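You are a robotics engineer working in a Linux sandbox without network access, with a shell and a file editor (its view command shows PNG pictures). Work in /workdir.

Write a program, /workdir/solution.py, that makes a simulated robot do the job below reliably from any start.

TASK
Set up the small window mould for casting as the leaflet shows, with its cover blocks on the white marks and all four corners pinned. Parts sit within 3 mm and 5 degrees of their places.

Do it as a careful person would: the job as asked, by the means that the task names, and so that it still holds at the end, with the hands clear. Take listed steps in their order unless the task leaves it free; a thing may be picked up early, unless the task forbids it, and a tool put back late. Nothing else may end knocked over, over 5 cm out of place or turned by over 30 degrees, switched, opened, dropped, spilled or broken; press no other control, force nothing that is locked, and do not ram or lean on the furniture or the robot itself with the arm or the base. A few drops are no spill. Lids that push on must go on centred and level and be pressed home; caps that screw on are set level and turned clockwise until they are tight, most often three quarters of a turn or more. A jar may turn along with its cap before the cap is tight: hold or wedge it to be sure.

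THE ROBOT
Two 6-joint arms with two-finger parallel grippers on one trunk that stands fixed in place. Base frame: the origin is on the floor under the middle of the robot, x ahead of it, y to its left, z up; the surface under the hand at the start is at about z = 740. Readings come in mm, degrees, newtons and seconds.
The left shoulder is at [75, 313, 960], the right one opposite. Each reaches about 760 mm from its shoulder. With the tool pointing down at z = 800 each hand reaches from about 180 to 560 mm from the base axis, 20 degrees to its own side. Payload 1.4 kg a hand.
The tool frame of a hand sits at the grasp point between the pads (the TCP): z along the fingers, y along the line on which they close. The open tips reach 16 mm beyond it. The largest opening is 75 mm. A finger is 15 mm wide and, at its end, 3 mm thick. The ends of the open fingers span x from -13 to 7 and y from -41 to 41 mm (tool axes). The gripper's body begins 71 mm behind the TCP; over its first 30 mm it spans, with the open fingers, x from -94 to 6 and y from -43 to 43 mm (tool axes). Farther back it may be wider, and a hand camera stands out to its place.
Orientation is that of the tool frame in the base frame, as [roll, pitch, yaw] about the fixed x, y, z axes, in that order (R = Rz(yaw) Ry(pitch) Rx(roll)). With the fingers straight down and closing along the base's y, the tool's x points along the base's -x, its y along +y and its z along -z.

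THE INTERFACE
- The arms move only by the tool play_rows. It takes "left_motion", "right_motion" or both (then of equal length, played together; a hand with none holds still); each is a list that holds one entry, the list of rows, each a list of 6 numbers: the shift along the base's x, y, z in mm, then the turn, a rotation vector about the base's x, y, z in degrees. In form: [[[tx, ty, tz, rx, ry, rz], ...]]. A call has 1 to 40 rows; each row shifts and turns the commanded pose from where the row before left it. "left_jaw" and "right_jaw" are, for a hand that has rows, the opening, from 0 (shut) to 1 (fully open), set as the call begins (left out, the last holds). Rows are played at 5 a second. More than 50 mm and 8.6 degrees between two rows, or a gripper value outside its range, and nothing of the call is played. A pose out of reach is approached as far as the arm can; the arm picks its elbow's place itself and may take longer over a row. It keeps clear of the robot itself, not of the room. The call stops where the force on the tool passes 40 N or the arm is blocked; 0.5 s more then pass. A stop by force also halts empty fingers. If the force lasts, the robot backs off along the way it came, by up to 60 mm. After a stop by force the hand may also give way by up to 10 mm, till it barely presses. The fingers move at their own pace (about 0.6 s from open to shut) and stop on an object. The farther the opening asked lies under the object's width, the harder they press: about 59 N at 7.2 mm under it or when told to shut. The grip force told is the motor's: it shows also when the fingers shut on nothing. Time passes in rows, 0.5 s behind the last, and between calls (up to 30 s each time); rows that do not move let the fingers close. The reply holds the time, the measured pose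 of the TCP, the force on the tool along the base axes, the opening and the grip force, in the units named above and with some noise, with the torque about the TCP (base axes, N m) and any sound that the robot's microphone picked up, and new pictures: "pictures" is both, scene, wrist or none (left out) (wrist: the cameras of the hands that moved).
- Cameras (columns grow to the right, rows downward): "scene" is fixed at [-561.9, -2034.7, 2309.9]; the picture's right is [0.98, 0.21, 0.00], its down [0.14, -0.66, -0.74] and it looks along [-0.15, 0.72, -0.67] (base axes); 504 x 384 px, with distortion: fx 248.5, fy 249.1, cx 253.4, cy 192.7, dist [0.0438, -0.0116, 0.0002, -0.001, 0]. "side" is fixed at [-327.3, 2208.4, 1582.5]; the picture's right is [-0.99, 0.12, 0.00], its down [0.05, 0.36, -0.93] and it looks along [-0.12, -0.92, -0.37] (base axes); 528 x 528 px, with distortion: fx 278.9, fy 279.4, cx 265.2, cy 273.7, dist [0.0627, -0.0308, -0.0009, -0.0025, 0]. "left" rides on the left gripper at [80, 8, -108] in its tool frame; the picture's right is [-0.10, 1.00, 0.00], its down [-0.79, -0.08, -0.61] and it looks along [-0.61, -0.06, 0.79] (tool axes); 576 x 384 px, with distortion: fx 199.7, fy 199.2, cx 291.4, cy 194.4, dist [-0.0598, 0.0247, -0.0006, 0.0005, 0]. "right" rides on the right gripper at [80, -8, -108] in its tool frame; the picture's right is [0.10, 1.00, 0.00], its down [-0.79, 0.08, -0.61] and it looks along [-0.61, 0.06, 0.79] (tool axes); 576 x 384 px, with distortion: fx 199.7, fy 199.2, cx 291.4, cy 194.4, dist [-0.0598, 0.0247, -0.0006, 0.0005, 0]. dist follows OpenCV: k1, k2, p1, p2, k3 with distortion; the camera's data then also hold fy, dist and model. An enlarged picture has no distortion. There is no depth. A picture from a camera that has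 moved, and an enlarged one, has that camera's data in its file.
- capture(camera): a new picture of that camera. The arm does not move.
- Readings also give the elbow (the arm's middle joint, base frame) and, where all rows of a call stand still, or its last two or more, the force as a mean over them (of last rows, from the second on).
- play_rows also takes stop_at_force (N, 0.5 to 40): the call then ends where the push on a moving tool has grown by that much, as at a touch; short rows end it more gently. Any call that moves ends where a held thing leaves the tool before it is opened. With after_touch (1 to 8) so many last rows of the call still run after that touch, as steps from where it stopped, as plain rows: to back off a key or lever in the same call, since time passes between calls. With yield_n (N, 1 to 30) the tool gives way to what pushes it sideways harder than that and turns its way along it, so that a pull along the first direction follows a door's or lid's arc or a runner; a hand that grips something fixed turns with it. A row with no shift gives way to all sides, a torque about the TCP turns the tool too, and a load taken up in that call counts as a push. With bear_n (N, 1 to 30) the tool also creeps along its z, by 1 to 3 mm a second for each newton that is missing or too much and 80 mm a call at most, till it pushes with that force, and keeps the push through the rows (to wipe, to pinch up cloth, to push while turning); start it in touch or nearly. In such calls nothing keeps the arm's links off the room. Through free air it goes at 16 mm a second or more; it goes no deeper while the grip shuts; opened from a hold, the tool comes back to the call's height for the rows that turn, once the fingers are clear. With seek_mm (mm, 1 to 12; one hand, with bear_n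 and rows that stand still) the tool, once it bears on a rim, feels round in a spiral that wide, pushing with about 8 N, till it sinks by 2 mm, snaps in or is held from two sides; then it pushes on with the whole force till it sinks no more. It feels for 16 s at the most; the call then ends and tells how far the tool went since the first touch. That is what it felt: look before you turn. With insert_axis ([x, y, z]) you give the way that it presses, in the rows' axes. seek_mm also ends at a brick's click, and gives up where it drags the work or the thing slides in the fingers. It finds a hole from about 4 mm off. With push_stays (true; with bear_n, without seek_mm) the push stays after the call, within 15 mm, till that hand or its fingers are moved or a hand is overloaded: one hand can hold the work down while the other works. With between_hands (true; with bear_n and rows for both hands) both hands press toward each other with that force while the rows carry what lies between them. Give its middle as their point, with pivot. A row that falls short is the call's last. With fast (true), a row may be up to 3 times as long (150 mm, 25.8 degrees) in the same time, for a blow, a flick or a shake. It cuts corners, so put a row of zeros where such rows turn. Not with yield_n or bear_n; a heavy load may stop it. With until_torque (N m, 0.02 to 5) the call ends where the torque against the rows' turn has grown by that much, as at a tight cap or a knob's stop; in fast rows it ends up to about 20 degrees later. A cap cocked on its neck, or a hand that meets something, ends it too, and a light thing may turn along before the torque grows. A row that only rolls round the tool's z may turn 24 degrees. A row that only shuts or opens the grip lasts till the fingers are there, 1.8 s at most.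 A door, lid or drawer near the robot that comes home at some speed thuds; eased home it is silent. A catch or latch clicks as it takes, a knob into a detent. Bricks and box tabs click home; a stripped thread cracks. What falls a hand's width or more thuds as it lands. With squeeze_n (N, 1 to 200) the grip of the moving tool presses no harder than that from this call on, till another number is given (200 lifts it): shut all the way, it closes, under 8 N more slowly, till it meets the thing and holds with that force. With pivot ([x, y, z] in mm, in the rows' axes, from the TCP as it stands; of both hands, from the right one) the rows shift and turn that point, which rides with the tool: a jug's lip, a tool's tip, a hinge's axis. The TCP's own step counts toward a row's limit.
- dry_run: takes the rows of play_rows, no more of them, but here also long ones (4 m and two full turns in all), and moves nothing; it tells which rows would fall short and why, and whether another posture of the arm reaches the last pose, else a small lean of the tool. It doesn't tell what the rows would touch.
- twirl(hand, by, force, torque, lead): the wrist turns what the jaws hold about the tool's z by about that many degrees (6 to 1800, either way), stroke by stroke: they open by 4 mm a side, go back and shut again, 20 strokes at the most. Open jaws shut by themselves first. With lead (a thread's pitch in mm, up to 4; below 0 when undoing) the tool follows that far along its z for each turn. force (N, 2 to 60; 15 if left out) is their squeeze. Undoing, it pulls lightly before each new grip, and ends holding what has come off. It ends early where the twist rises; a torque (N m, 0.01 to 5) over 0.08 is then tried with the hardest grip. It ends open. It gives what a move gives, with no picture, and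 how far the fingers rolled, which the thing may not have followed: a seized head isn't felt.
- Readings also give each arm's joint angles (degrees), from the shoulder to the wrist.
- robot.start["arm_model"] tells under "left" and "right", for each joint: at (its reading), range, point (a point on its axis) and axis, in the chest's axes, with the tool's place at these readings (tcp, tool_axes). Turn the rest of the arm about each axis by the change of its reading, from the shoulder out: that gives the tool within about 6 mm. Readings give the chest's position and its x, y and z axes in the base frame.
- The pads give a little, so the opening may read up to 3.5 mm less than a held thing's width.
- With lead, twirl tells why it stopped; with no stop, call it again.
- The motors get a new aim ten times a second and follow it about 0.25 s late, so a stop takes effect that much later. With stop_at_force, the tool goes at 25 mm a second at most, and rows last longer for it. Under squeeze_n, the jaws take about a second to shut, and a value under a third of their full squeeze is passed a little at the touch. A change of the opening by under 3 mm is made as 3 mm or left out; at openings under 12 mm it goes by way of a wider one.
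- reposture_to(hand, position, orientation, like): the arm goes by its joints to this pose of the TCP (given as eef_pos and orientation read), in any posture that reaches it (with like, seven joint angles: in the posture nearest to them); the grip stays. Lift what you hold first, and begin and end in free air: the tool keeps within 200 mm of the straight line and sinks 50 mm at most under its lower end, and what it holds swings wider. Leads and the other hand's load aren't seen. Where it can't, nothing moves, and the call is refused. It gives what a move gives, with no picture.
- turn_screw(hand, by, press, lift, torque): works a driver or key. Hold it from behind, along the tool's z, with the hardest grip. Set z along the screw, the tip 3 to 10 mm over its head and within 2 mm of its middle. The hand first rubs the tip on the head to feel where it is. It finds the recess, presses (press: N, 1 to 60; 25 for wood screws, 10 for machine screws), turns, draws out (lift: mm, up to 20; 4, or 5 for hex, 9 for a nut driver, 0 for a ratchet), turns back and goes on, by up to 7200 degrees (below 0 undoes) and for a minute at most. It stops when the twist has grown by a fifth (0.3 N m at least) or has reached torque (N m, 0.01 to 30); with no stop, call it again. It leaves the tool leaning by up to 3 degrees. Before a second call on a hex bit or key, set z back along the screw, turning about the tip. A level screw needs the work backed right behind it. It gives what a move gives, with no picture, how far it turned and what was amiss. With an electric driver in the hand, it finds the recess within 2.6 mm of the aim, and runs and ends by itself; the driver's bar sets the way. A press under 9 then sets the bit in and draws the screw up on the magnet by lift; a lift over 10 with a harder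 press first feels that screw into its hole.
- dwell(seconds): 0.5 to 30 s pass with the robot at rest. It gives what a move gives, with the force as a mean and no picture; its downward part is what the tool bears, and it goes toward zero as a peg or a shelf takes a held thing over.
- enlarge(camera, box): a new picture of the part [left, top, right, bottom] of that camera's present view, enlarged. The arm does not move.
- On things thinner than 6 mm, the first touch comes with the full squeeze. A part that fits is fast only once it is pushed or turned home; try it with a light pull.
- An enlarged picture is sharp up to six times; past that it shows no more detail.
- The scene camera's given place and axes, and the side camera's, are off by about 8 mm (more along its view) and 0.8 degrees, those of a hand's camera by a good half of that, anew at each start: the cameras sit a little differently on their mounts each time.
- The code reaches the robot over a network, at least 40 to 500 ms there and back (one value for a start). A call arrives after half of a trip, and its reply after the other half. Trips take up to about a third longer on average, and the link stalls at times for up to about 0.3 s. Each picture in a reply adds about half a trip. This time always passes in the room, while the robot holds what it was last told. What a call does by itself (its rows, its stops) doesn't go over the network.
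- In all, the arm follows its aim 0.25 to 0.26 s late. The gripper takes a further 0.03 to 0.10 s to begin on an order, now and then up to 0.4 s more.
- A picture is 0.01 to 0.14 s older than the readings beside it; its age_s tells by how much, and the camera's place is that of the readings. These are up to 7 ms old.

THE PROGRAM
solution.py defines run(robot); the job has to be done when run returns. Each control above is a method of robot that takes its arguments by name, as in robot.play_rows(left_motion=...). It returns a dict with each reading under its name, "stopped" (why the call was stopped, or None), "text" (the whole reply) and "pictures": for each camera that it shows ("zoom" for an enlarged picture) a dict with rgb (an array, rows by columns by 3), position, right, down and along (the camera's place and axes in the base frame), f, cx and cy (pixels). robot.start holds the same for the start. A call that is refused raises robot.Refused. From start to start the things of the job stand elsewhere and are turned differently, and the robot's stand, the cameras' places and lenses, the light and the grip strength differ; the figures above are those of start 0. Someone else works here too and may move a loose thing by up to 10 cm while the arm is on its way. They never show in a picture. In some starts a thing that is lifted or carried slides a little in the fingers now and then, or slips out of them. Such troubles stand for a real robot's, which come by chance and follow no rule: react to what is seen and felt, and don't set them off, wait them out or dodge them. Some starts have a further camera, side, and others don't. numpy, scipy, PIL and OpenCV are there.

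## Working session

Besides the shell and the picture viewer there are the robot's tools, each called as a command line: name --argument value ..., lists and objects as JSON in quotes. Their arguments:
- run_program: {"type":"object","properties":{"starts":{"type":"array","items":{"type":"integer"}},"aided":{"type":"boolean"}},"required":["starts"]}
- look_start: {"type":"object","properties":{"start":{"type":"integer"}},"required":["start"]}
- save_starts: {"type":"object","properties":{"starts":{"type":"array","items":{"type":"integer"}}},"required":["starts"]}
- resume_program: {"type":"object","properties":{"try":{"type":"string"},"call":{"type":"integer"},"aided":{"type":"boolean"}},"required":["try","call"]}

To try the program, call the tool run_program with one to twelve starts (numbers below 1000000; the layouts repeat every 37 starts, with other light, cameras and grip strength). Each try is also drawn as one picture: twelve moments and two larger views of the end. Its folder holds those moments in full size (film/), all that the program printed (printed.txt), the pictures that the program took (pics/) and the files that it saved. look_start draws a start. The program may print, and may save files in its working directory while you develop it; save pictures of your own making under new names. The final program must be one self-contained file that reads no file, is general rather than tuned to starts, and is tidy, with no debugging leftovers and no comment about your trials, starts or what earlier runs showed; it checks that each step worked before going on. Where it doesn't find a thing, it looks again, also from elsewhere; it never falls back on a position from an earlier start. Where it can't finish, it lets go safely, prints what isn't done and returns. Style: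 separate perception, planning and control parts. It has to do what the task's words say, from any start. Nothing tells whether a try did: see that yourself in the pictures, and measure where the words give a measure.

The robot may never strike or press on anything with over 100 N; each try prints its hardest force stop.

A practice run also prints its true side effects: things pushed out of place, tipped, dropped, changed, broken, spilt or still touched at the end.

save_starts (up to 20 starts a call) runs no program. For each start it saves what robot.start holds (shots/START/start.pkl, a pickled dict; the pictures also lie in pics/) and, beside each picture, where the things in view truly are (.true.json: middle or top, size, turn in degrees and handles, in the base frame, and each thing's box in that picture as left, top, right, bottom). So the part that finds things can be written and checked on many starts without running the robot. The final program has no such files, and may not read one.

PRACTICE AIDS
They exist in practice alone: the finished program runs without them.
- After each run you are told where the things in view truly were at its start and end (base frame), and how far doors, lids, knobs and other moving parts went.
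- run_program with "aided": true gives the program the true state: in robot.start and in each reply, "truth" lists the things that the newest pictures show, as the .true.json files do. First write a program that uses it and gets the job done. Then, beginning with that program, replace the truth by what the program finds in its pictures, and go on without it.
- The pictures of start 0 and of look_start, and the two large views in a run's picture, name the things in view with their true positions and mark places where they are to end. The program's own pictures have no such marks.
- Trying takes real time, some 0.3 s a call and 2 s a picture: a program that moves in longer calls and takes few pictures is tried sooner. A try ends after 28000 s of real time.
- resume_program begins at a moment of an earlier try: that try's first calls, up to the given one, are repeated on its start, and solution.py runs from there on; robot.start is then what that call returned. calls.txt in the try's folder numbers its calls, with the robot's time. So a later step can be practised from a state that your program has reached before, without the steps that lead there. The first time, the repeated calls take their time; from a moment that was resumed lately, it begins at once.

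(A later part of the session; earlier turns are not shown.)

```bash
cd /workdir; ls; ls src dev runs; wc -l src/*.py dev/*.py; cat src/a_geometry.py src/b_shape.py
```

```text
dev
pics
runs
shots
solution.py
src
start0
dev:
a1.py
a2.py
a3.py
a4.py
a5.py
a6.py
a7.py
a8.py
basefit.pkl
e1.py
e2.py
ex_base.py
kin0.py
layouts.py
lib.py
mont.py
util.py
views0.pkl

runs:
003_start0
004_start0
005_start0
006_start0
007_start0
008_start0

src:
a_geometry.py
b_shape.py
d_vision.py
   87 src/a_geometry.py
  101 src/b_shape.py
  167 src/d_vision.py
   15 dev/a1.py
   10 dev/a2.py
   31 dev/a3.py
   12 dev/a4.py
   12 dev/a5.py
   43 dev/a6.py
   32 dev/a7.py
   20 dev/a8.py
   22 dev/e1.py
   28 dev/e2.py
   40 dev/ex_base.py
   35 dev/kin0.py
   28 dev/layouts.py
   54 dev/lib.py
   10 dev/mont.py
   31 dev/util.py
  778 total
"""Sets up the small window mould: cover blocks, rods, grille bars, core frame, walls, pins.

Parts: geometry and part models, perception, the arm's model, control, planning, the job.
Units are mm and degrees; poses are 4x4 matrices.
"""
import itertools

import cv2
import numpy as np
from scipy import ndimage
from scipy.optimize import least_squares
from scipy.spatial import ConvexHull
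from scipy.spatial.transform import Rotation

inv = np.linalg.inv
norm = np.linalg.norm


# ============================================================================ geometry

def rot(axis, deg):
    c, s = np.cos(np.radians(deg)), np.sin(np.radians(deg))
    if axis == 'x':
        return np.array([[1, 0, 0], [0, c, -s], [0, s, c]])
    if axis == 'y':
        return np.array([[c, 0, s], [0, 1, 0], [-s, 0, c]])
    return np.array([[c, -s, 0], [s, c, 0], [0, 0, 1]])


def frame(R=None, p=(0, 0, 0)):
    T = np.eye(4)
    if R is not None:
        T[:3, :3] = R
    T[:3, 3] = p
    return T


def shift(x=0.0, y=0.0, z=0.0):
    return frame(p=(x, y, z))


def flat(x, y, z, yaw=0.0):
    return frame(rot('z', yaw), (x, y, z))


def rotvec(R):
    return Rotation.from_matrix(R).as_rotvec(degrees=True)


def twist(v):
    """The pose of a shift and a rotation vector."""
    return frame(cv2.Rodrigues(np.radians(np.asarray(v[3:6], float)))[0], v[:3])


def untwist(T):
    return np.r_[T[:3, 3], rotvec(T[:3, :3])]


def step(A, B):
    """Shift and turn, along and about the base axes, that lead from pose A to pose B."""
    return np.r_[B[:3, 3] - A[:3, 3], rotvec(B[:3, :3] @ A[:3, :3].T)]


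def stepped(A, v):
    return frame(twist(v)[:3, :3] @ A[:3, :3], A[:3, 3] + v[:3])


def carry(T, points):
    return np.asarray(points, float) @ T[:3, :3].T + T[:3, 3]


def yaw_of(T):
    return np.degrees(np.arctan2(T[1, 0], T[0, 0]))


def lean_of(T):
    return np.degrees(np.arccos(np.clip(T[2, 2], -1, 1)))


def wrap(deg, period=360.0):
    return (deg + period / 2) % period - period / 2


def unit(v):
    return v / np.maximum(norm(v, axis=-1, keepdims=True), 1e-9)


# ============================================================================ part models

def box(x0, x1, y0, y1, z0, z1):
    return np.array(list(itertools.product((x0, x1), (y0, y1), (z0, z1))), float)


def ring(x, y, z, radius, sides=24):
    a = np.arange(sides) * 2 * np.pi / sides
    return np.c_[x + radius * np.cos(a), y + radius * np.sin(a), np.full(sides, float(z))]


def lathe(x, y, profile):
    """An upright round body from (z, radius) pairs."""
    return np.vstack([ring(x, y, z, radius) for z, radius in profile])


def prism(profile, x0, x1):
    """A (y, z) profile drawn out along x."""
    return np.array([(x, y, z) for x in (x0, x1) for y, z in profile], float)


class Shape:
    """A rigid thing: convex solids and outlines drawn on them, with points along all edges."""

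    def __init__(self, solids, outlines=(), spacing=1.0):
        self.corners = np.vstack(list(solids) + list(outlines))
        self.solids, self.planes, self.balls = list(solids), [], []
        edges, first = [], 0
        for corners in solids:
            edges += self._add_solid(corners, first)
            first += len(corners)
        for line in outlines:
            for i in range(len(line)):
                edges.append((first + i, first + (i + 1) % len(line), np.zeros(3), np.zeros(3), False))
            first += len(line)
        self._sample(edges, spacing)

    def _add_solid(self, corners, first):
        hull = ConvexHull(corners)
        self.planes.append(hull.equations[np.unique(hull.equations.round(4), axis=0, return_index=True)[1]])
        middle = (corners.min(0) + corners.max(0)) / 2
        self.balls.append((middle, norm(corners - middle, axis=1).max()))
        edges = []
        for f, (triangle, neighbours) in enumerate(zip(hull.simplices, hull.neighbors)):
            for k, g in enumerate(neighbours):
                n1, n2 = hull.equations[f, :3], hull.equations[g, :3]
                if f < g and n1 @ n2 < 0.9995:
                    i, j = np.delete(triangle, k)
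                    edges.append((first + i, first + j, n1, n2, n1 @ n2 > 0.93))
        return edges

    def _sample(self, edges, spacing):
        rows = []
        for i, j, n1, n2, smooth in edges:
            length = norm(self.corners[j] - self.corners[i])
            count = max(1, int(round(length / spacing)))
            rows += [(i, j, (k + 0.5) / count, length / count, smooth, *n1, *n2) for k in range(count)]
        rows = np.array(rows, float)
        a, b = self.corners[rows[:, 0].astype(int)], self.corners[rows[:, 1].astype(int)]
        points, tangents = a + rows[:, 2:3] * (b - a), unit(b - a)
        drawn = norm(rows[:, 5:8], axis=1) < 0.5
        keep = drawn | self._is_crease(points, tangents, rows[:, 5:8], rows[:, 4] > 0)
        self.ends, self.fraction = rows[keep, :2].astype(int), rows[keep, 2]
        self.points, self.tangents, self.drawn = points[keep], tangents[keep], drawn[keep]
        self.length, self.smooth = rows[keep, 3], rows[keep, 4] > 0
        self.face1, self.face2 = rows[keep, 5:8], rows[keep, 8:11]
        self.lot = np.arange(keep.sum()) * 0.6180339887 % 1

    def _is_crease(self, points, tangents, normals, smooth):
        """False where an edge of one solid lies buried, or flush with the face of another."""
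        across = np.cross(tangents, normals)
        filled = sum(self.contains(points + 0.15 * (np.cos(a) * normals + np.sin(a) * across)).astype(int)
                     for a in (np.arange(24) + 0.5) * np.pi / 12)
        return np.where(smooth, filled <= 12, (filled != 12) & (filled < 23))

    def contains(self, points, margin=0.0):
        return self.distance(points) < margin

    def distance(self, points):
        """About how far the points lie outside."""
        return np.min([(points @ planes[:, :3].T + planes[:, 3]).max(1) for planes in self.planes], axis=0)

    def hides(self, eye, points, margin=-0.05):
        """Which points this shape, grown by the margin, hides from the eye (all in its frame)."""
        rays = points - eye
        reach = norm(rays, axis=1)
        hidden = np.zeros(len(points), bool)
        for planes, (middle, radius) in zip(self.planes, self.balls):
            along = np.clip(rays @ (middle - eye) / reach ** 2, 0, 1)
            near = ~hidden & (norm(eye + along[:, None] * rays - middle, axis=1) < radius + 2 * max(margin, 0))
            if not near.any():
                continue
            start = planes[:, :3] @ eye + planes[:, 3] - margin
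            slope = rays[near] @ planes[:, :3].T
            cut = -start / np.where(np.abs(slope) < 1e-9, 1e-9, slope)
            enter = np.where(slope <= -1e-9, cut, 0).max(1)
            leave = np.where(slope > -1e-9, cut, 1).min(1)
            hidden[near] = np.maximum(enter, 0) < np.minimum(leave, 1 - 0.3 / reach[near])
        return hidden
```

```bash
cd /workdir; cat src/d_vision.py dev/lib.py dev/kin0.py dev/ex_base.py dev/a3.py
```

```text
# ============================================================================ perception: pictures and edges

class View:
    """One picture with its lens. Poses of things are given in the camera's frame."""

    def __init__(self, picture):
        self.rgb = np.ascontiguousarray(picture['rgb'])
        self.image = self.rgb.astype(np.float32)
        self.height, self.width = self.rgb.shape[:2]
        self.focal = np.array([picture['f'], picture.get('fy') or picture['f']], float)
        self.centre = np.array([picture['cx'], picture['cy']], float)
        dist = picture.get('dist')
        self.dist = np.zeros(5) if dist is None else np.asarray(dist, float)

    def project(self, points):
        z = np.maximum(points[..., 2], 1e-3)
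        x, y = np.clip(points[..., 0] / z, -3, 3), np.clip(points[..., 1] / z, -3, 3)
        k1, k2, p1, p2, k3 = self.dist
        r2 = x * x + y * y
        s = 1 + r2 * (k1 + r2 * (k2 + r2 * k3))
        u = x * s + 2 * p1 * x * y + p2 * (r2 + 2 * x * x)
        v = y * s + p1 * (r2 + 2 * y * y) + 2 * p2 * x * y
        return np.stack([u, v], -1) * self.focal + self.centre

    def rays(self, pixels):
        raw = (np.asarray(pixels, float).reshape(-1, 1, 2) - self.centre) / self.focal
        xy = cv2.undistortPointsIter(raw, np.eye(3), self.dist, None, None, (3, 30, 1e-8))[:, 0]
        return unit(np.c_[xy, np.ones(len(xy))])

    def shows(self, points, border=3):
        u = self.project(points)
        return ((points[..., 2] > 15) & (u[..., 0] > border) & (u[..., 0] < self.width - 1 - border)
                & (u[..., 1] > border) & (u[..., 1] < self.height - 1 - border))

    def colours(self, pixels):
        pixels = np.asarray(pixels, np.float32)
        grid = pixels.reshape(-1, pixels.shape[-2], 2) if pixels.ndim > 2 else pixels[None]
        found = cv2.remap(self.image, grid[..., 0], grid[..., 1], cv2.INTER_LINEAR, borderMode=cv2.BORDER_REPLICATE)
        return found.reshape(pixels.shape[:-1] + (3,))


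class Sight:
    """A shape as one view should show it.

    pose(x) is the shape's pose in the camera's frame for the unknowns x; blockers are
    (shape, pose in the camera's frame, margin) of whatever may hide it.
    """

    def __init__(self, view, shape, pose, blockers=(), only=None, gap=3.0):
        self.view, self.shape, self.pose, self.blockers, self.only, self.gap = view, shape, pose, blockers, only, gap

    def choose(self, x):
        """Picks the edge points that are in sight, a few pixels apart."""
        shape, view, T = self.shape, self.view, self.pose(x)
        eye = inv(T)[:3, 3]
        to_eye = eye - shape.points
        front1, front2 = (to_eye * shape.face1).sum(1) > 0, (to_eye * shape.face2).sum(1) > 0
        keep = shape.drawn | np.where(shape.smooth, front1 != front2, front1 | front2)
        if self.only is not None:
            keep &= self.only(shape.points)
        index = np.flatnonzero(keep)
        points = carry(T, shape.points[index])
        along = view.project(points + 0.1 * shape.tangents[index] @ T[:3, :3].T) - view.project(points)
        keep = view.shows(points) & (shape.lot[index] < 10 * norm(along, axis=1) * shape.length[index] / self.gap)
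        keep[keep] = ~shape.hides(eye, shape.points[index[keep]])
        for other, place, margin in self.blockers:
            back = inv(place)
            keep[keep] = ~other.hides(back[:3, 3], carry(back, points[keep]), margin)
        self.index, self.along = index[keep], unit(along[keep])
        self.normal = self.along[:, ::-1] * (1, -1)
        self.pixels = view.project(points[keep])
        return len(self.index)

    def offsets(self, x):
        """How far the chosen points move across their edges, in pixels, with the unknowns x."""
        moved = self.view.project(carry(self.pose(x), self.shape.points[self.index]))
        return ((moved - self.pixels) * self.normal).sum(1)

    def scan(self, reach):
        """Sharp edges within reach pixels to either side of each point: strength and exact offset."""
        s = np.arange(-reach - 3, reach + 4, dtype=float)
        line = self.pixels[:, None] + s[None, :, None] * self.normal[:, None]
        profile = sum(self.view.colours(line + k * self.along[:, None]) for k in (-2, -1, 0, 1, 2)) / 5
        slope = norm(profile[:, 2:] - profile[:, :-2], axis=2) / 2
        left, middle, right = slope[:, 1:-3], slope[:, 2:-2], slope[:, 3:-1]
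        sharp = middle - 0.7 * np.minimum(slope[:, :-4], slope[:, 4:]) - 0.8
        inside = ((line[:, 3:-3] > 1) & (line[:, 3:-3] < (self.view.width - 2, self.view.height - 2))).all(2)
        peak = (middle > left) & (middle >= right) & (sharp > 0) & inside
        strength = np.where(peak, sharp ** 2 / (sharp ** 2 + 9), 0)
        exact = s[3:-3] + 0.5 * (left - right) / np.minimum(left - 2 * middle + right, -1e-6)
        return strength, np.where(peak, exact, 1e3)


class Fit:
    """The unknowns that lay the shapes' edges on the pictures' edges, under a Gaussian prior."""

    EDGE_NOISE = 0.9

    def __init__(self, sights, spread, start=None, search=True, max_reach=40):
        spread = np.asarray(spread, float)
        self.root = np.diag(spread) if spread.ndim == 1 else np.linalg.cholesky(spread)
        self.sights, self.count, self.support = sights, 0, 0.0
        self.origin = np.zeros(len(self.root)) if start is None else np.asarray(start, float)
        self.z, self.data = np.zeros(len(self.root)), np.zeros((len(self.root),) * 2)
        if search and self._linearise():
            self._search(max_reach)
        for width in (1.6, 1.0, 0.7):
            if self._linearise():
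                self._refine(width)
        self.x = self.origin + self.root @ self.z
        self.cov = self.root @ inv(self.data + np.eye(len(self.z))) @ self.root.T
        self.sigma = np.sqrt(np.diag(self.cov))

    def _linearise(self):
        x = self.origin + self.root @ self.z
        self.seen = [sight for sight in self.sights if sight.choose(x)]
        if self.seen:
            self.jacobian = np.vstack([np.stack([sight.offsets(x + 0.01 * column) / 0.01 for column in self.root.T], 1)
                                       for sight in self.seen])
        return bool(self.seen)

    def _scan(self, reach):
        found = [sight.scan(reach) for sight in self.seen]
        return np.vstack([f[0] for f in found]), np.vstack([f[1] for f in found])

    def _search(self, max_reach):
        """Annealed random search over the prior, on the edge profiles."""
        spread = np.percentile(norm(self.jacobian, axis=1), 85)
        reach = int(np.clip(3 * spread + 2, 4, max_reach))
        strength = self._scan(reach)[0]
        rng = np.random.default_rng(0)
        rows = rng.permutation(len(strength))[:500]
        strength, J = strength[rows], self.jacobian[rows]
        metric = J.T @ J / len(J)
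        best, radius = np.zeros((1, len(self.z))), 3 * spread + 1
        blur = max(spread / 3, 0.9)
        while True:
            taps = np.arange(-int(3 * blur), int(3 * blur) + 1)
            near = ndimage.grey_dilation(np.log(strength + 1e-3), structure=-0.5 * (taps[None] / blur) ** 2)
            table = np.pad(np.exp(near), ((0, 0), (1, 1))).astype(np.float32)
            scatter = np.linalg.cholesky(inv(np.eye(len(self.z)) + metric / radius ** 2))
            trials = best[rng.integers(len(best), size=2500)] + rng.normal(size=(2500, len(self.z))) @ scatter.T
            trials = np.vstack([best, trials])
            column = np.clip(np.rint(trials @ J.T).astype(int) + reach + 1, 0, 2 * reach + 2)
            score = table[np.arange(len(J)), column].mean(1) - 0.002 * (trials ** 2).sum(1)
            best = trials[np.argsort(-score)[:40]]
            if radius < 0.5:
                break
            radius, blur = min(radius / 2, blur), max(blur / 1.7, 0.9)
        self.z = best[0]

    def _refine(self, width):
        strength, exact = self._scan(4)
        J, rows, moved = self.jacobian, np.arange(len(exact)), np.zeros(len(self.z))
        for _ in range(6):
            miss = exact - (J @ moved)[:, None]
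            weight = strength * np.exp(-0.5 * (miss / width) ** 2)
            pick = weight.argmax(1)
            weight, miss = weight[rows, pick], np.clip(miss[rows, pick], -9, 9)
            self.data = J.T @ (J * weight[:, None]) / self.EDGE_NOISE ** 2
            pull = J.T @ (weight * miss) / self.EDGE_NOISE ** 2 - self.z - moved
            moved = moved + np.linalg.solve(self.data + np.eye(len(moved)), pull)
        self.z = self.z + moved
        self.weight, self.found = weight, exact[rows, pick]
        self.count, self.support = len(weight), float(np.mean(weight > 0.3))


import glob,os,pickle,json,time,sys
_root=os.path.dirname(os.path.dirname(os.path.abspath(__file__)))
for _f in sorted(glob.glob(_root+'/src/*.py')): exec(compile(open(_f).read(),_f,'exec'))
np.set_printoptions(precision=2,suppress=True,linewidth=170)
def loadpic(f):
    d=json.load(open(f.replace('.png','.json')))
    for k in ('position','right','down','along'): d[k]=np.array(d[k])
    d['rgb']=cv2.imread(f)[:,:,::-1].copy()
    return d
def given(p):
    U,_,V=np.linalg.svd(np.c_[p['right'],p['down'],p['along']]); return frame(U@V,p['position'])
def save(f,rgb): cv2.imwrite(f,np.ascontiguousarray(rgb[:,:,::-1]))
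def overlay(view,sights,x,k=1,w=None):
    im=cv2.resize(view.rgb,None,fx=k,fy=k,interpolation=cv2.INTER_CUBIC); n=0
    for s in sights:
        if s.view is not view: continue
        if not s.choose(x): continue
        st,ex=s.scan(4); good=(st*np.exp(-.5*(ex/.7)**2)).max(1)>.3
        for u,g in zip(s.pixels,good):
            a,b=np.rint((u+.5)*k-.5).astype(int); im[b:b+(2 if k>1 else 1),a:a+(2 if k>1 else 1)]=(0,255,0) if g else (255,0,0)
    return im
def grid(ims,cols,f='pics/mont.png'):
    ims=list(ims)
    while len(ims)%cols: ims.append(ims[0]*0)
    save(f,np.vstack([np.hstack(ims[i:i+cols]) for i in range(0,len(ims),cols)]))
def fit_geometry(builder,P,fixed,obs,widths=(2.5,2,1.5,1,1,.8),prior=1.5,blockers=lambda o:[],verbose=True):
    """obs: list of dict(views=[View], rel=pose in camera)."""
    P=dict(P); names=[k for k in P if k not in fixed]
    for width in widths:
        S,O=builder(P); B=Shape(S,O); V0=np.vstack(S+O); dV=[]
        for k in names:
            Q=dict(P);Q[k]+=.01; S,O=builder(Q); dV.append((np.vstack(S+O)-V0)/.01)
        dV=np.array(dV); dP=dV[:,B.ends[:,0]]*(1-B.fraction)[None,:,None]+dV[:,B.ends[:,1]]*B.fraction[None,:,None]
        H=np.eye(len(names))/prior**2; g=np.zeros(len(names)); keep=[]; sup=[]; rs=[]
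        for o in obs:
            Js=[];Ks=[];ws=[];ms=[]
            for v in o['views']:
                s=Sight(v,B,lambda x:o['rel']@twist(x),blockers(o))
                if not s.choose(np.zeros(6)): continue
                J=np.stack([s.offsets(.001*c)/.001 for c in np.eye(6)],1)
                K=np.stack([((v.project(carry(o['rel'],B.points[s.index]+.01*d[s.index]))-s.pixels)*s.normal).sum(1)/.01 for d in dP],1)
                st,ex=s.scan(int(3*width)+2); w=st*np.exp(-.5*(ex/width)**2); k=w.argmax(1); r=np.arange(len(k))
                Js.append(J);Ks.append(K);ws.append(w[r,k]);ms.append(np.clip(ex[r,k],-20,20))
            if not Js: continue
            J,K,w,m=np.vstack(Js),np.vstack(Ks),np.hstack(ws),np.hstack(ms)
            A=inv(J.T@(J*w[:,None])+np.eye(6)*.1); Bm=J.T@(K*w[:,None]); b=J.T@(w*m)
            H+=K.T@(K*w[:,None])-Bm.T@A@Bm; g+=K.T@(w*m)-Bm.T@A@b; keep.append((o,A,Bm,b)); sup.append(np.mean(w>.3)); rs.append(np.sqrt((w*m*m).sum()/w.sum()))
        d=np.linalg.solve(H,g)*1.3
        for k,x in zip(names,d): P[k]+=x
        for o,A,Bm,b in keep: o['rel']=o['rel']@twist(A@(b*1.3-Bm@d))
        if verbose: print('w',width,'sup',np.mean(sup).round(3),'rms',np.mean(rs).round(3),'maxstep',np.abs(d).max().round(2))
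    sg=np.sqrt(np.diag(inv(H)))
    print(', '.join(f'{k}={P[k]:.2f}'+(f'(±{s:.2f})' if s>.1 else '') for k,s in zip(names,sg)))
    return P
import numpy as np, cv2, pickle, time
from scipy.spatial.transform import Rotation as Rot
np.set_printoptions(precision=2,suppress=True,linewidth=170)
def rot(axis,deg):
    a=np.radians(deg);c,s=np.cos(a),np.sin(a)
    return np.array({'x':[[1,0,0],[0,c,-s],[0,s,c]],'y':[[c,0,s],[0,1,0],[-s,0,c]],'z':[[c,-s,0],[s,c,0],[0,0,1]]}[axis])
def frame(R=np.eye(3),p=(0,0,0)):
    T=np.eye(4);T[:3,:3]=R;T[:3,3]=p;return T
MIRROR=np.diag([1.,-1,1,1])
LINKS=[((60,-300,960),'z'),((20,0,0),'y'),((0,0,264),'y'),((-60,0,245),'y'),((0,0,74),'x'),((0,0,0),'y')]
FLANGE=frame(rot('x',-90),(44,166.3,0))
LIM=np.array([[-148,173],[-88,118],[2,175],[-88,88],[2,178],[-118,118.]])
def fk(h,q):
    T=np.eye(4)
    for (p,a),v in zip(LINKS,q): T=T@frame(rot(a,v),p)
    T=T@FLANGE
    return T if h=='right' else MIRROR@T@MIRROR
def ik(h,T):
    if h=='left': T=MIRROR@T@MIRROR
    W=T[:3,3]-44*T[:3,0]-166.3*T[:3,2]-np.array(LINKS[0][0])
    q1=np.degrees(np.arctan2(W[1],W[0])); A=rot('z',-q1); R=A@T[:3,:3]; W=A@W
    q5=np.degrees(np.arccos(np.clip(R[1,2],-1,1))); phi=np.degrees(np.arctan2(R[0,2],R[2,2]))%360
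    x=(rot('y',phi)@rot('x',q5)).T@R[:,0]; q6=np.degrees(np.arctan2(-x[2],x[0]))
    a=W[0]-20-74*np.sin(np.radians(phi)); b=W[2]-74*np.cos(np.radians(phi))
    L1,L2=264,np.hypot(60,245); c=(a*a+b*b-L1*L1-L2*L2)/(2*L1*L2)
    if abs(c)>1: return None
    e=np.arccos(c); q2=np.degrees(np.arctan2(a,b)-np.arctan2(L2*np.sin(e),L1+L2*np.cos(e)))
    q3=np.degrees(e+np.arctan2(60,245))
    return np.array([q1,q2,q3,phi-q2-q3,q5,q6])
def ok(q,m=2): return q is not None and np.all(q>LIM[:,0]+m) and np.all(q<LIM[:,1]-m) and q[2]>20
DOWN=np.diag([-1.,1,-1])
def tool(p,yaw=0,tilt=0,roll=0): return frame(rot('z',yaw)@rot('y',-tilt)@rot('x',roll)@DOWN,p)
def read(r,h): return frame(Rot.from_euler('xyz',r[h+'_orientation'],degrees=True).as_matrix(),r[h+'_eef_pos'])
def joints(r,h): return np.delete(np.array(r[h+'_joint angles'],float),2)
def step(A,B): return np.r_[B[:3,3]-A[:3,3],Rot.from_matrix(B[:3,:3]@A[:3,:3].T).as_rotvec(degrees=True)]
def proj(c,P):
    P=np.asarray(P,float); D=P-c['position']
    z=D@c['along']; x=D@c['right']/z; y=D@c['down']/z
    if 'dist' in c:
        k1,k2,p1,p2,k3=c['dist']; r2=x*x+y*y; s=1+k1*r2+k2*r2*r2+k3*r2**3
        x,y=x*s+2*p1*x*y+p2*(r2+2*x*x), y*s+p1*(r2+2*y*y)+2*p2*x*y
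    return np.stack([c['f']*x+c['cx'],c.get('fy',c['f'])*y+c['cy']],-1)
class Ex:
    def __init__(s,robot):
        s.robot=robot; s.r=robot.start; s.cmd={h:read(s.r,h) for h in('left','right')}; s.log=[]; s.pic={}
    def go(s,h,T,still=2,speed=30,**kw):
        A=s.cmd[h]; d=step(A,T); n=int(max(np.linalg.norm(d[:3])/speed,np.linalg.norm(d[3:])/6))+1
        rows=[[float(v) for v in d/n]]*n+[[0]*6]*still
        r=s.robot.play_rows(**{h+'_motion':[rows]},**kw); s.cmd[h]=T; s.r=r
        if h in r['pictures']: s.pic[h]=r['pictures'][h]
        print(h,'t',r['t'],'err',step(T,read(r,h)),'q',joints(r,h),r['stopped'],[l for l in r['text'].split('\n') if 'reach' in l])
        s.log.append((h,T,{k:v for k,v in r.items() if k!='pictures'}))
        return r
    def zoom(s,h,P,k):
        u,v=proj(s.pic[h],P); w,hh=576/k,384/k
        u=np.clip(u-w/2,0,576-w); v=np.clip(v-hh/2,0,384-hh)
        return s.robot.enlarge(camera=h,box=[int(u),int(v),int(u+w),int(v+hh)])
    def tiles(s,h,k,x0,x1,y0,y1):
        w,hh=576//k,384//k
        for y in range(y0,y1,hh):
            for x in range(x0,x1,w): s.robot.enlarge(camera=h,box=[x,y,x+w,y+hh])
    def goj(s,h,T,still=2,**kw):
        q0=ik(h,s.cmd[h]); q1=ik(h,T)
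        if not ok(q1): print('UNREACHABLE',T[:3,3],q1); return
        n=2
        while True:
            Ts=[fk(h,q0+(q1-q0)*i/n) for i in range(n+1)]
            rows=np.array([step(a,b) for a,b in zip(Ts,Ts[1:])])
            if np.linalg.norm(rows[:,:3],axis=1).max()<35 and np.linalg.norm(rows[:,3:],axis=1).max()<7: break
            n+=1
        r=s.robot.play_rows(**{h+'_motion':[rows.tolist()+[[0]*6]*still]},**kw); s.cmd[h]=T; s.r=r
        if h in r['pictures']: s.pic[h]=r['pictures'][h]
        print(h,'t',r['t'],'err',step(T,read(r,h)),'dq',joints(r,h)-q1,r['stopped'],[l for l in r['text'].split('\n') if 'reach' in l])
        s.log.append((h,T,{k:v for k,v in r.items() if k!='pictures'}))
        return r
import sys; sys.path.insert(0,'dev')
from lib import *
P0=dict(px=150,py=185,pt=5,mx=92.5,my=100,mw=16.5,ml=13,cx=72.5,cy=110,ct=3,ctx=5,ch=32,nz=20,nw=7,nc=2.5,ncz=2.5,b1=22,b2=66,dx=127.5,dy=110,dr=3.5,dh=11,dt=16,dtr=1.5,qx0=58,qx1=68,qy0=96,qy1=106,qh=40,qt=48,qi=4,qj=0.01)
def base(p):
    g=type('o',(),p)
    S=[box(-g.px,g.px,-g.py,g.py,-g.pt,0)];O=[]
    for sx in(1,-1):
        m=np.array([sx,1,1])
        S.append(box(g.cx-g.ctx,g.cx,-g.cy,g.cy,0,g.nz)*m)
        S.append(box(-g.cx,g.cx,g.cy-g.ct,g.cy,0,g.ch)*[1,sx,1])
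        ys=[-g.b2,-g.b1,g.b1,g.b2]
        for a,b in zip([None]+ys,ys+[None]):
            L=[(-g.cy,g.nz),(-g.cy,g.ch)] if a is None else [(a+g.nw,g.nz),(a+g.nw,g.ch-g.ncz),(a+g.nw+g.nc,g.ch)]
            R=[(g.cy,g.nz),(g.cy,g.ch)] if b is None else [(b-g.nw,g.nz),(b-g.nw,g.ch-g.ncz),(b-g.nw-g.nc,g.ch)]
            S.append(prism(L+R,g.cx-g.ctx,g.cx)*m)
        for sy in(1,-1):
            m=np.array([sx,sy,1])
            S.append(lathe(g.dx,g.dy,[(0,g.dr),(g.dh,g.dr),(g.dt,g.dtr)])*m)
            S.append(np.vstack([box(g.qx0,g.qx1,g.qy0,g.qy1,0,g.qh),box(g.qx0+g.qj,g.qx1-g.qi,g.qy0+g.qj,g.qy1-g.qi,g.qt,g.qt)[::2]])*m)
            O.append(np.array([(g.mx+a*g.mw,g.my+b*g.ml,0.1) for a,b in((1,1),(1,-1),(-1,-1),(-1,1))])*m)
    return S,O
if __name__=='__main__':
    t=time.time();B=Shape(*base(P0));print(time.time()-t,len(B.points))
    V=pickle.load(open('dev/views0.pkl','rb'))
    W=flat(372,125,745,0); ims=[]
    for d in V[:6]+V[22:28]:
        p=d['pics'][0]; v=View(p); C=given(p)
        s=Sight(v,B,lambda x:inv(C@twist(x))@W)
        t=time.time();f=Fit([s],[6,6,6,2.5,2.5,2.5]);print(f.x,f.sigma,f.count,f.support,time.time()-t)
        ims.append(overlay(v,[s],f.x))
    grid(ims,3)
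```

View /workdir/start0/pics/000_scene.png

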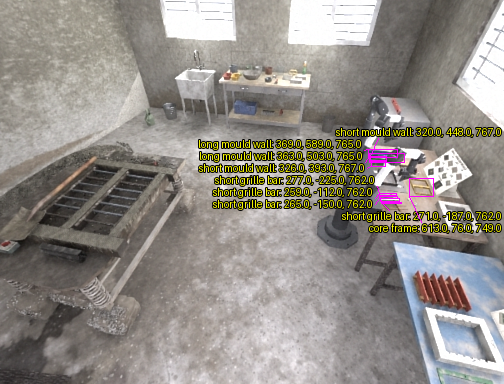

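```bash
cd /workdir; ls runs/006_start0/pics runs/007_start0/pics | head -150; cat dev/layouts.py; cat dev/e1.py dev/e2.py; cat dev/a6.py; ls pics; cat shots/0/pics/000_left.true.json | head -60
```

```text
runs/006_start0/pics:
000_left.json
000_left.png
000_right.json
000_right.png
000_scene.json
000_scene.png
000_side.json
000_side.png
001_right.json
001_right.png
002_zoom.json
002_zoom.png
003_zoom.json
003_zoom.png
004_zoom.json
004_zoom.png
005_right.json
005_right.png
006_zoom.json
006_zoom.png
007_zoom.json
007_zoom.png
008_zoom.json
008_zoom.png
010_zoom.json
010_zoom.png
011_right.json
011_right.png
012_zoom.json
012_zoom.png
013_zoom.json
013_zoom.png
014_zoom.json
014_zoom.png
015_zoom.json
015_zoom.png
016_right.json
016_right.png
018_zoom.json
018_zoom.png
019_zoom.json
019_zoom.png
020_zoom.json
020_zoom.png
021_zoom.json
021_zoom.png
022_right.json
022_right.png
023_zoom.json
023_zoom.png
024_zoom.json
024_zoom.png
025_right.json
025_right.png
027_left.json
027_left.png
028_zoom.json
028_zoom.png
029_zoom.json
029_zoom.png
030_zoom.json
030_zoom.png
031_zoom.json
031_zoom.png
032_left.json
032_left.png
034_zoom.json
034_zoom.png
035_zoom.json
035_zoom.png
036_zoom.json
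036_zoom.png
037_zoom.json
037_zoom.png
038_zoom.json
038_zoom.png
039_zoom.json
039_zoom.png
040_left.json
040_left.png
041_zoom.json
041_zoom.png
042_zoom.json
042_zoom.png
043_zoom.json
043_zoom.png
044_zoom.json
044_zoom.png
045_zoom.json
045_zoom.png
047_zoom.json
047_zoom.png

runs/007_start0/pics:
000_left.json
000_left.png
000_right.json
000_right.png
000_scene.json
000_scene.png
000_side.json
000_side.png
001_right.json
001_right.png
002_zoom.json
002_zoom.png
003_zoom.json
003_zoom.png
004_zoom.json
004_zoom.png
005_zoom.json
005_zoom.png
006_zoom.json
006_zoom.png
007_zoom.json
007_zoom.png
008_zoom.json
008_zoom.png
009_zoom.json
009_zoom.png
010_zoom.json
010_zoom.png
011_right.json
011_right.png
013_zoom.json
013_zoom.png
014_zoom.json
014_zoom.png
015_zoom.json
015_zoom.png
016_zoom.json
016_zoom.png
017_zoom.json
017_zoom.png
018_zoom.json
018_zoom.png
019_right.json
019_right.png
020_zoom.json
020_zoom.png
021_zoom.json
021_zoom.png
022_zoom.json
022_zoom.png
023_zoom.json
023_zoom.png
024_zoom.json
024_zoom.png
025_zoom.json
import pickle,json,glob,numpy as np,cv2
W=380;H=300
def px(x,y): return (int(W/2-y*0.25),int(H-20-x*0.25))
tiles=[]
for s in range(37):
    seen={}
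    for f in glob.glob(f'shots/{s}/pics/*.true.json'):
        for t in json.load(open(f))['things']:
            seen[(t['name'],tuple(t['centre']))]=t
    im=np.full((H,W,3),255,np.uint8)
    for sy in (300,-300):
        for r in (490,620,720): cv2.circle(im,px(60,sy),int(r*.25),(210,210,210),1)
    out=[]
    for t in seen.values():
        c=t['centre'];a=np.radians(t['yaw']);sx,sy,sz=t['size']
        col={'long':(255,0,0),'short mould':(0,150,0),'core':(0,200,255),'corner':(0,0,255),'cover':(90,90,90),'ribbed':(0,60,140),'short grille':(150,150,150)}
        col=[v for k,v in col.items() if t['name'].startswith(k)][0]
        u=np.array([np.cos(a),np.sin(a)]);v=np.array([-u[1],u[0]])
        P=[px(*(np.array(c[:2])+i*u*sx/2+j*v*sy/2)) for i,j in((1,1),(1,-1),(-1,-1),(-1,1))]
        cv2.fillPoly(im,[np.array(P)],col)
        sh=np.array([60,-300 if c[1]<0 else 300]); r=np.hypot(*(np.array(c[:2])-sh))
        if t['name'] in('cover block','corner pin','core frame') : out.append(f"{t['name'][:6]} {r:.0f}"+(f" t{t['tilt']}" if t['name']=='corner pin' or t['tilt'] else ''))
        if 'wall' in t['name']: out.append(f"{t['name'][:1]}{t['yaw']:.0f}"+(f" t{t['tilt']}" if t['tilt'] else ''))
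    print(s,len(seen),sorted(out))
    cv2.putText(im,str(s),(5,20),0,.6,(0,0,0));cv2.rectangle(im,(0,0),(W-1,H-1),(0,0,0))
    tiles.append(im)
tiles+=[tiles[0]*0]*3
cv2.imwrite('pics/lay.png',np.vstack([np.hstack(tiles[k*5:k*5+5]) for k in range(8)]))
def run(robot):
    e=Ex(robot)
    e.goj('right',tool([600,0,900],10,45),pictures='wrist')
    e.zoom('right',[765,65,780],4);
    e.goj('right',tool([380,60,950],10,0),pictures='wrist')
    e.tiles('right',2,0,576,0,192)
    e.goj('right',tool([400,60,830],50,0),pictures='wrist')
    e.tiles('right',3,0,576,0,256)
    e.goj('right',tool([300,0,830],80,20),pictures='wrist')
    e.tiles('right',3,0,576,0,256)
    e.goj('right',tool([300,100,830],10,25),pictures='wrist')
    e.tiles('right',3,0,576,0,256)
    e.goj('right',tool([470,-150,830],0,0),pictures='wrist')
    e.zoom('right',[468,-134,748],4); e.zoom('right',[503,-193,748],4)
    e.goj('right',tool([330,-250,950],0,0),pictures='wrist')
    e.goj('left',tool([560,500,830],0,30),pictures='wrist')
    e.tiles('left',3,0,576,0,256)
    e.goj('left',tool([300,470,900],0,-10),pictures='wrist')
    e.tiles('left',3,0,576,0,256)
    e.goj('left',tool([250,500,840],-20,25),pictures='wrist')
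    e.tiles('left',3,0,576,0,256)
    pickle.dump(e.log,open('log.pkl','wb'))
def run(robot):
    e=Ex(robot); rng=np.random.default_rng(1)
    C=np.array([375,130,746.]); data=[]
    home={h:e.cmd[h].copy() for h in e.cmd}
    e.goj('right',tool([300,-250,960]))
    for h in ('left','right'):
        k=0
        while k<22:
            yaw=rng.uniform(-130,100) if h=='left' else rng.uniform(-40,130)
            tilt=rng.uniform(-25,45); roll=rng.uniform(-30,30); d=rng.uniform(110,280)
            T=tool([0,0,0],yaw,tilt,roll); T[:3,3]=C+np.r_[rng.uniform(-50,50,2),0]-T[:3,2]*d
            q=ik(h,T)
            if not ok(q,6) or T[2,3]<850 or (T@[80,0,-108,1])[2]<880 or (T@[80,0,-108,1])[0]<190: continue
            q0=ik(h,e.cmd[h])
            if min(fk(h,q0+(q-q0)*s)[2,3] for s in np.linspace(0,1,9))<845: continue
            k+=1
            r=e.goj(h,T,still=3,pictures='wrist',**{h+'_jaw':1.0 if k<4 else 0.0})
            z=[robot.enlarge(camera=h,box=b)['pictures']['zoom'] for b in ([0,0,288,192],[288,0,576,192])]
            data.append(dict(h=h,cmd=T,r={k:v for k,v in r.items() if k!='pictures'},pics=[r['pictures'][h]]+z))
        if h=='left':
            T=tool([370,150,900],-20,5); e.goj(h,T); q=ik(h,T)
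            for j in range(6):
                for s in [.25]*8+[-.25]*16+[.25]*8:
                    q=q.copy(); q[j]+=s; T=fk(h,q)
                    r=robot.play_rows(left_motion=[[step(e.cmd[h],T).tolist()]],pictures='wrist'); e.cmd[h]=T
                    data.append(dict(h=h,cmd=T,j=j,r={k:v for k,v in r.items() if k!='pictures'},pics=[r['pictures'][h]]))
        e.goj(h,home[h])
    pickle.dump(data,open('data.pkl','wb'))
import sys; sys.path.insert(0,'dev')
from a3 import *
import kin0
from kin0 import fk,ik,read,joints
V=pickle.load(open('dev/views0.pkl','rb')); P,rels=pickle.load(open('dev/basefit.pkl','rb'))
for d,r in zip(V,rels): r=r.copy(); r[:3,3]*=.9985; d['rel']=r
def chain(h,q):
    T=np.eye(4);out=[]
    for (p,a),v in zip(kin0.LINKS,q): T=T@frame(rot(a,v),p); out.append(T)
    return out
def torques(q):
    Ts=chain('right',q); tcp=Ts[-1]@kin0.FLANGE
    ms=[(1.47,carry(Ts[1],[0,0,132])),(1.0,carry(Ts[2],[-55,0,122])),(.47,carry(Ts[3],[-20,0,55])),(.4,carry(Ts[4],[0,0,0])),(.9,carry(tcp,[-40,0,-90]))]
    out=[]
    for j in range(6):
        ax=Ts[j][:3,'xyz'.index(kin0.LINKS[j][1])]
        out.append(sum(np.cross(c-Ts[j][:3,3],[0,0,-9.81*m])@ax/1000 for k,(m,c) in enumerate(ms) if k+1>=j))
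    return np.array(out)
for h in('left','right'):
    S=[d for d in V if d['h']==h]
    for d in S: d['q']=joints(d['r'],h); d['tau']=torques(d['q'])
    X=np.mean([inv(fk(h,d['q']))@given(d['pics'][0]) for d in S],0); U,_,Vt=np.linalg.svd(X[:3,:3]); X[:3,:3]=U@Vt
    print('scatter of given mount',np.std([untwist(inv(X)@inv(fk(h,d['q']))@given(d['pics'][0])) for d in S],0))
    for d in S: d['q']=ik(h,given(d['pics'][0])@inv(X))
    prev=None
    for d in S:
        d['dir']=np.sign(d['q']-prev) if prev is not None else np.zeros(6); prev=d['q']
    for mode in ('off','off+sag','off+sag+sign','off+sag+dir','off+sag+scale','off+sag+all'):
        def res(x,prior=True):
            W=flat(x[0],x[1],745,x[2]); r=[]
            for d in S:
                q=d['q']+x[9:15]
                if 'sag' in mode: q=q+x[15:21]*d['tau']
                if 'sign' in mode or 'all' in mode: q=q+x[21:27]*np.tanh(d['tau']/.05)
                if 'dir' in mode or 'all' in mode: q=q+x[27:33]*d['dir']
                if 'scale' in mode or 'all' in mode: q=q+x[33:39]*(d['q']-[0,30,90,40,90,0])/50
                T=fk(h,q); Tm=W@inv(d['rel'])@inv(X@twist(x[3:9]))
                r.append(step(T,Tm)*[1,1,1,3,3,3])
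            r=np.array(r)
            return np.r_[r.ravel(),x[3:9]/[4,4,4,.5,.5,.5]*.3,x[9:]/10] if prior else r/[1,1,1,3,3,3]
        x=np.zeros(39);x[:3]=332,152,7
        x=least_squares(res,x).x
        print(h,mode,'rms',res(x,False).std(0));print('   base',x[:3],'mount',x[3:9],'off',x[9:15],'sag',x[15:21]);print('   sign',x[21:27],'dir',x[27:33],'scale',x[33:])
lay.png
leaf.png
m0.png
m12.png
m16.png
m20.png
m24.png
m28.png
m32.png
m4.png
m8.png
mont.png
s0.png
s1.png
s10.png
s11.png
s12.png
s13.png
s14.png
s15.png
s16.png
s17.png
s18.png
s19.png
s2.png
s20.png
s21.png
s22.png
s23.png
s24.png
s25.png
s26.png
s27.png
s28.png
s29.png
s3.png
s30.png
s31.png
s32.png
s33.png
s34.png
s35.png
s36.png
s4.png
s5.png
s6.png
s7.png
s8.png
s9.png
{"time_s": 0.0, "things": [{"name": "cover block", "centre": [469.0, -389.0, 748.0], "size": [20.0, 28.0, 17.0], "yaw": -109.0, "tilt": 0, "foot_top_z": [740.0, 757.0], "box": [-10, 231, 12, 243]}, {"name": "cover block", "centre": [468.0, -134.0, 748.0], "size": [20.0, 28.0, 17.0], "yaw": 119.0, "tilt": 0, "foot_top_z": [740.0, 757.0], "box": [60, 221, 79, 234]}, {"name": "cover block", "centre": [503.0, -193.0, 748.0], "size": [20.0, 28.0, 17.0], "yaw": 153.0, "tilt": 0, "foot_top_z": [740.0, 757.0], "box": [55, 232, 75, 243]}, {"name": "cover block", "centre": [374.0, -412.0, 748.0], "size": [20.0, 28.0, 17.0], "yaw": 154.0, "tilt": 0, "foot_top_z": [740.0, 757.0]}, {"name": "short grille bar", "centre": [259.0, -112.0, 762.0], "size": [200.0, 12.0, 12.0], "yaw": 9.0, "tilt": 0, "foot_top_z": [756.0, 768.0], "box": [-9, 170, 34, 199]}, {"name": "short grille bar", "centre": [265.0, -150.0, 762.0], "size": [200.0, 12.0, 12.0], "yaw": 9.0, "tilt": 0, "foot_top_z": [756.0, 768.0], "box": [-9, 182, 24, 203]}, {"name": "short grille bar",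 "centre": [271.0, -187.0, 762.0], "size": [200.0, 12.0, 12.0], "yaw": 9.0, "tilt": 0, "foot_top_z": [756.0, 768.0], "box": [-9, 194, 15, 207]}, {"name": "short grille bar", "centre": [277.0, -225.0, 762.0], "size": [200.0, 12.0, 12.0], "yaw": 9.0, "tilt": 0, "foot_top_z": [756.0, 768.0], "box": [-9, 202, 5, 211]}, {"name": "ribbed rod", "centre": [282.0, -262.0, 759.0], "size": [270.0, 6.0, 6.0], "yaw": 9.0, "tilt": 0, "foot_top_z": [756.0, 762.0], "box": [-9, 210, 14, 222]}, {"name": "ribbed rod", "centre": [288.0, -300.0, 759.0], "size": [270.0, 6.0, 6.0], "yaw": 9.0, "tilt": 0, "foot_top_z": [756.0, 762.0], "box": [-9, 217, 5, 226]}, {"name": "core frame", "centre": [613.0, 76.0, 749.0], "size": [220.0, 145.0, 18.0], "yaw": -91.0, "tilt": 0, "foot_top_z": [740.0, 758.0], "box": [116, 231, 186, 272]}, {"name": "long mould wall", "centre": [363.0, 503.0, 765.0], "size": [352.0, 27.0, 50.0], "yaw": -4.0, "tilt": 0, "foot_top_z": [740.0, 790.0], "box": [237, 7, 305, 234]}, {"name": "long mould wall", "centre": [369.0, 589.0, 765.0], "size": [352.0, 27.0, 50.0], "yaw": 180.0, "tilt": 0, "foot_top_z": [740.0, 790.0], "box": [310, 0, 352, 231]}, {"name": "short mould wall", "centre": [326.0, 393.0, 767.0], "size": [279.0, 26.0, 53.0], "yaw": 6.0, "tilt": 0, "foot_top_z": [740.0, 793.0], "box": [135, 41, 255, 214]}, {"name": "short mould wall", "centre": [320.0, 448.0, 767.0], "size": [279.0, 26.0, 53.0], "yaw": 0.0, "tilt": 0, "foot_top_z": [740.0, 793.0], "box": [180, 16, 274, 209]}, {"name": "corner pin", "centre": [405.0, 652.0, 749.0], "size": [18.0, 18.0, 46.0], "yaw": -30.0, "tilt": 91, "foot_top_z": [740.0, 759.0], "box": [361, 144, 388, 159]}]}
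```

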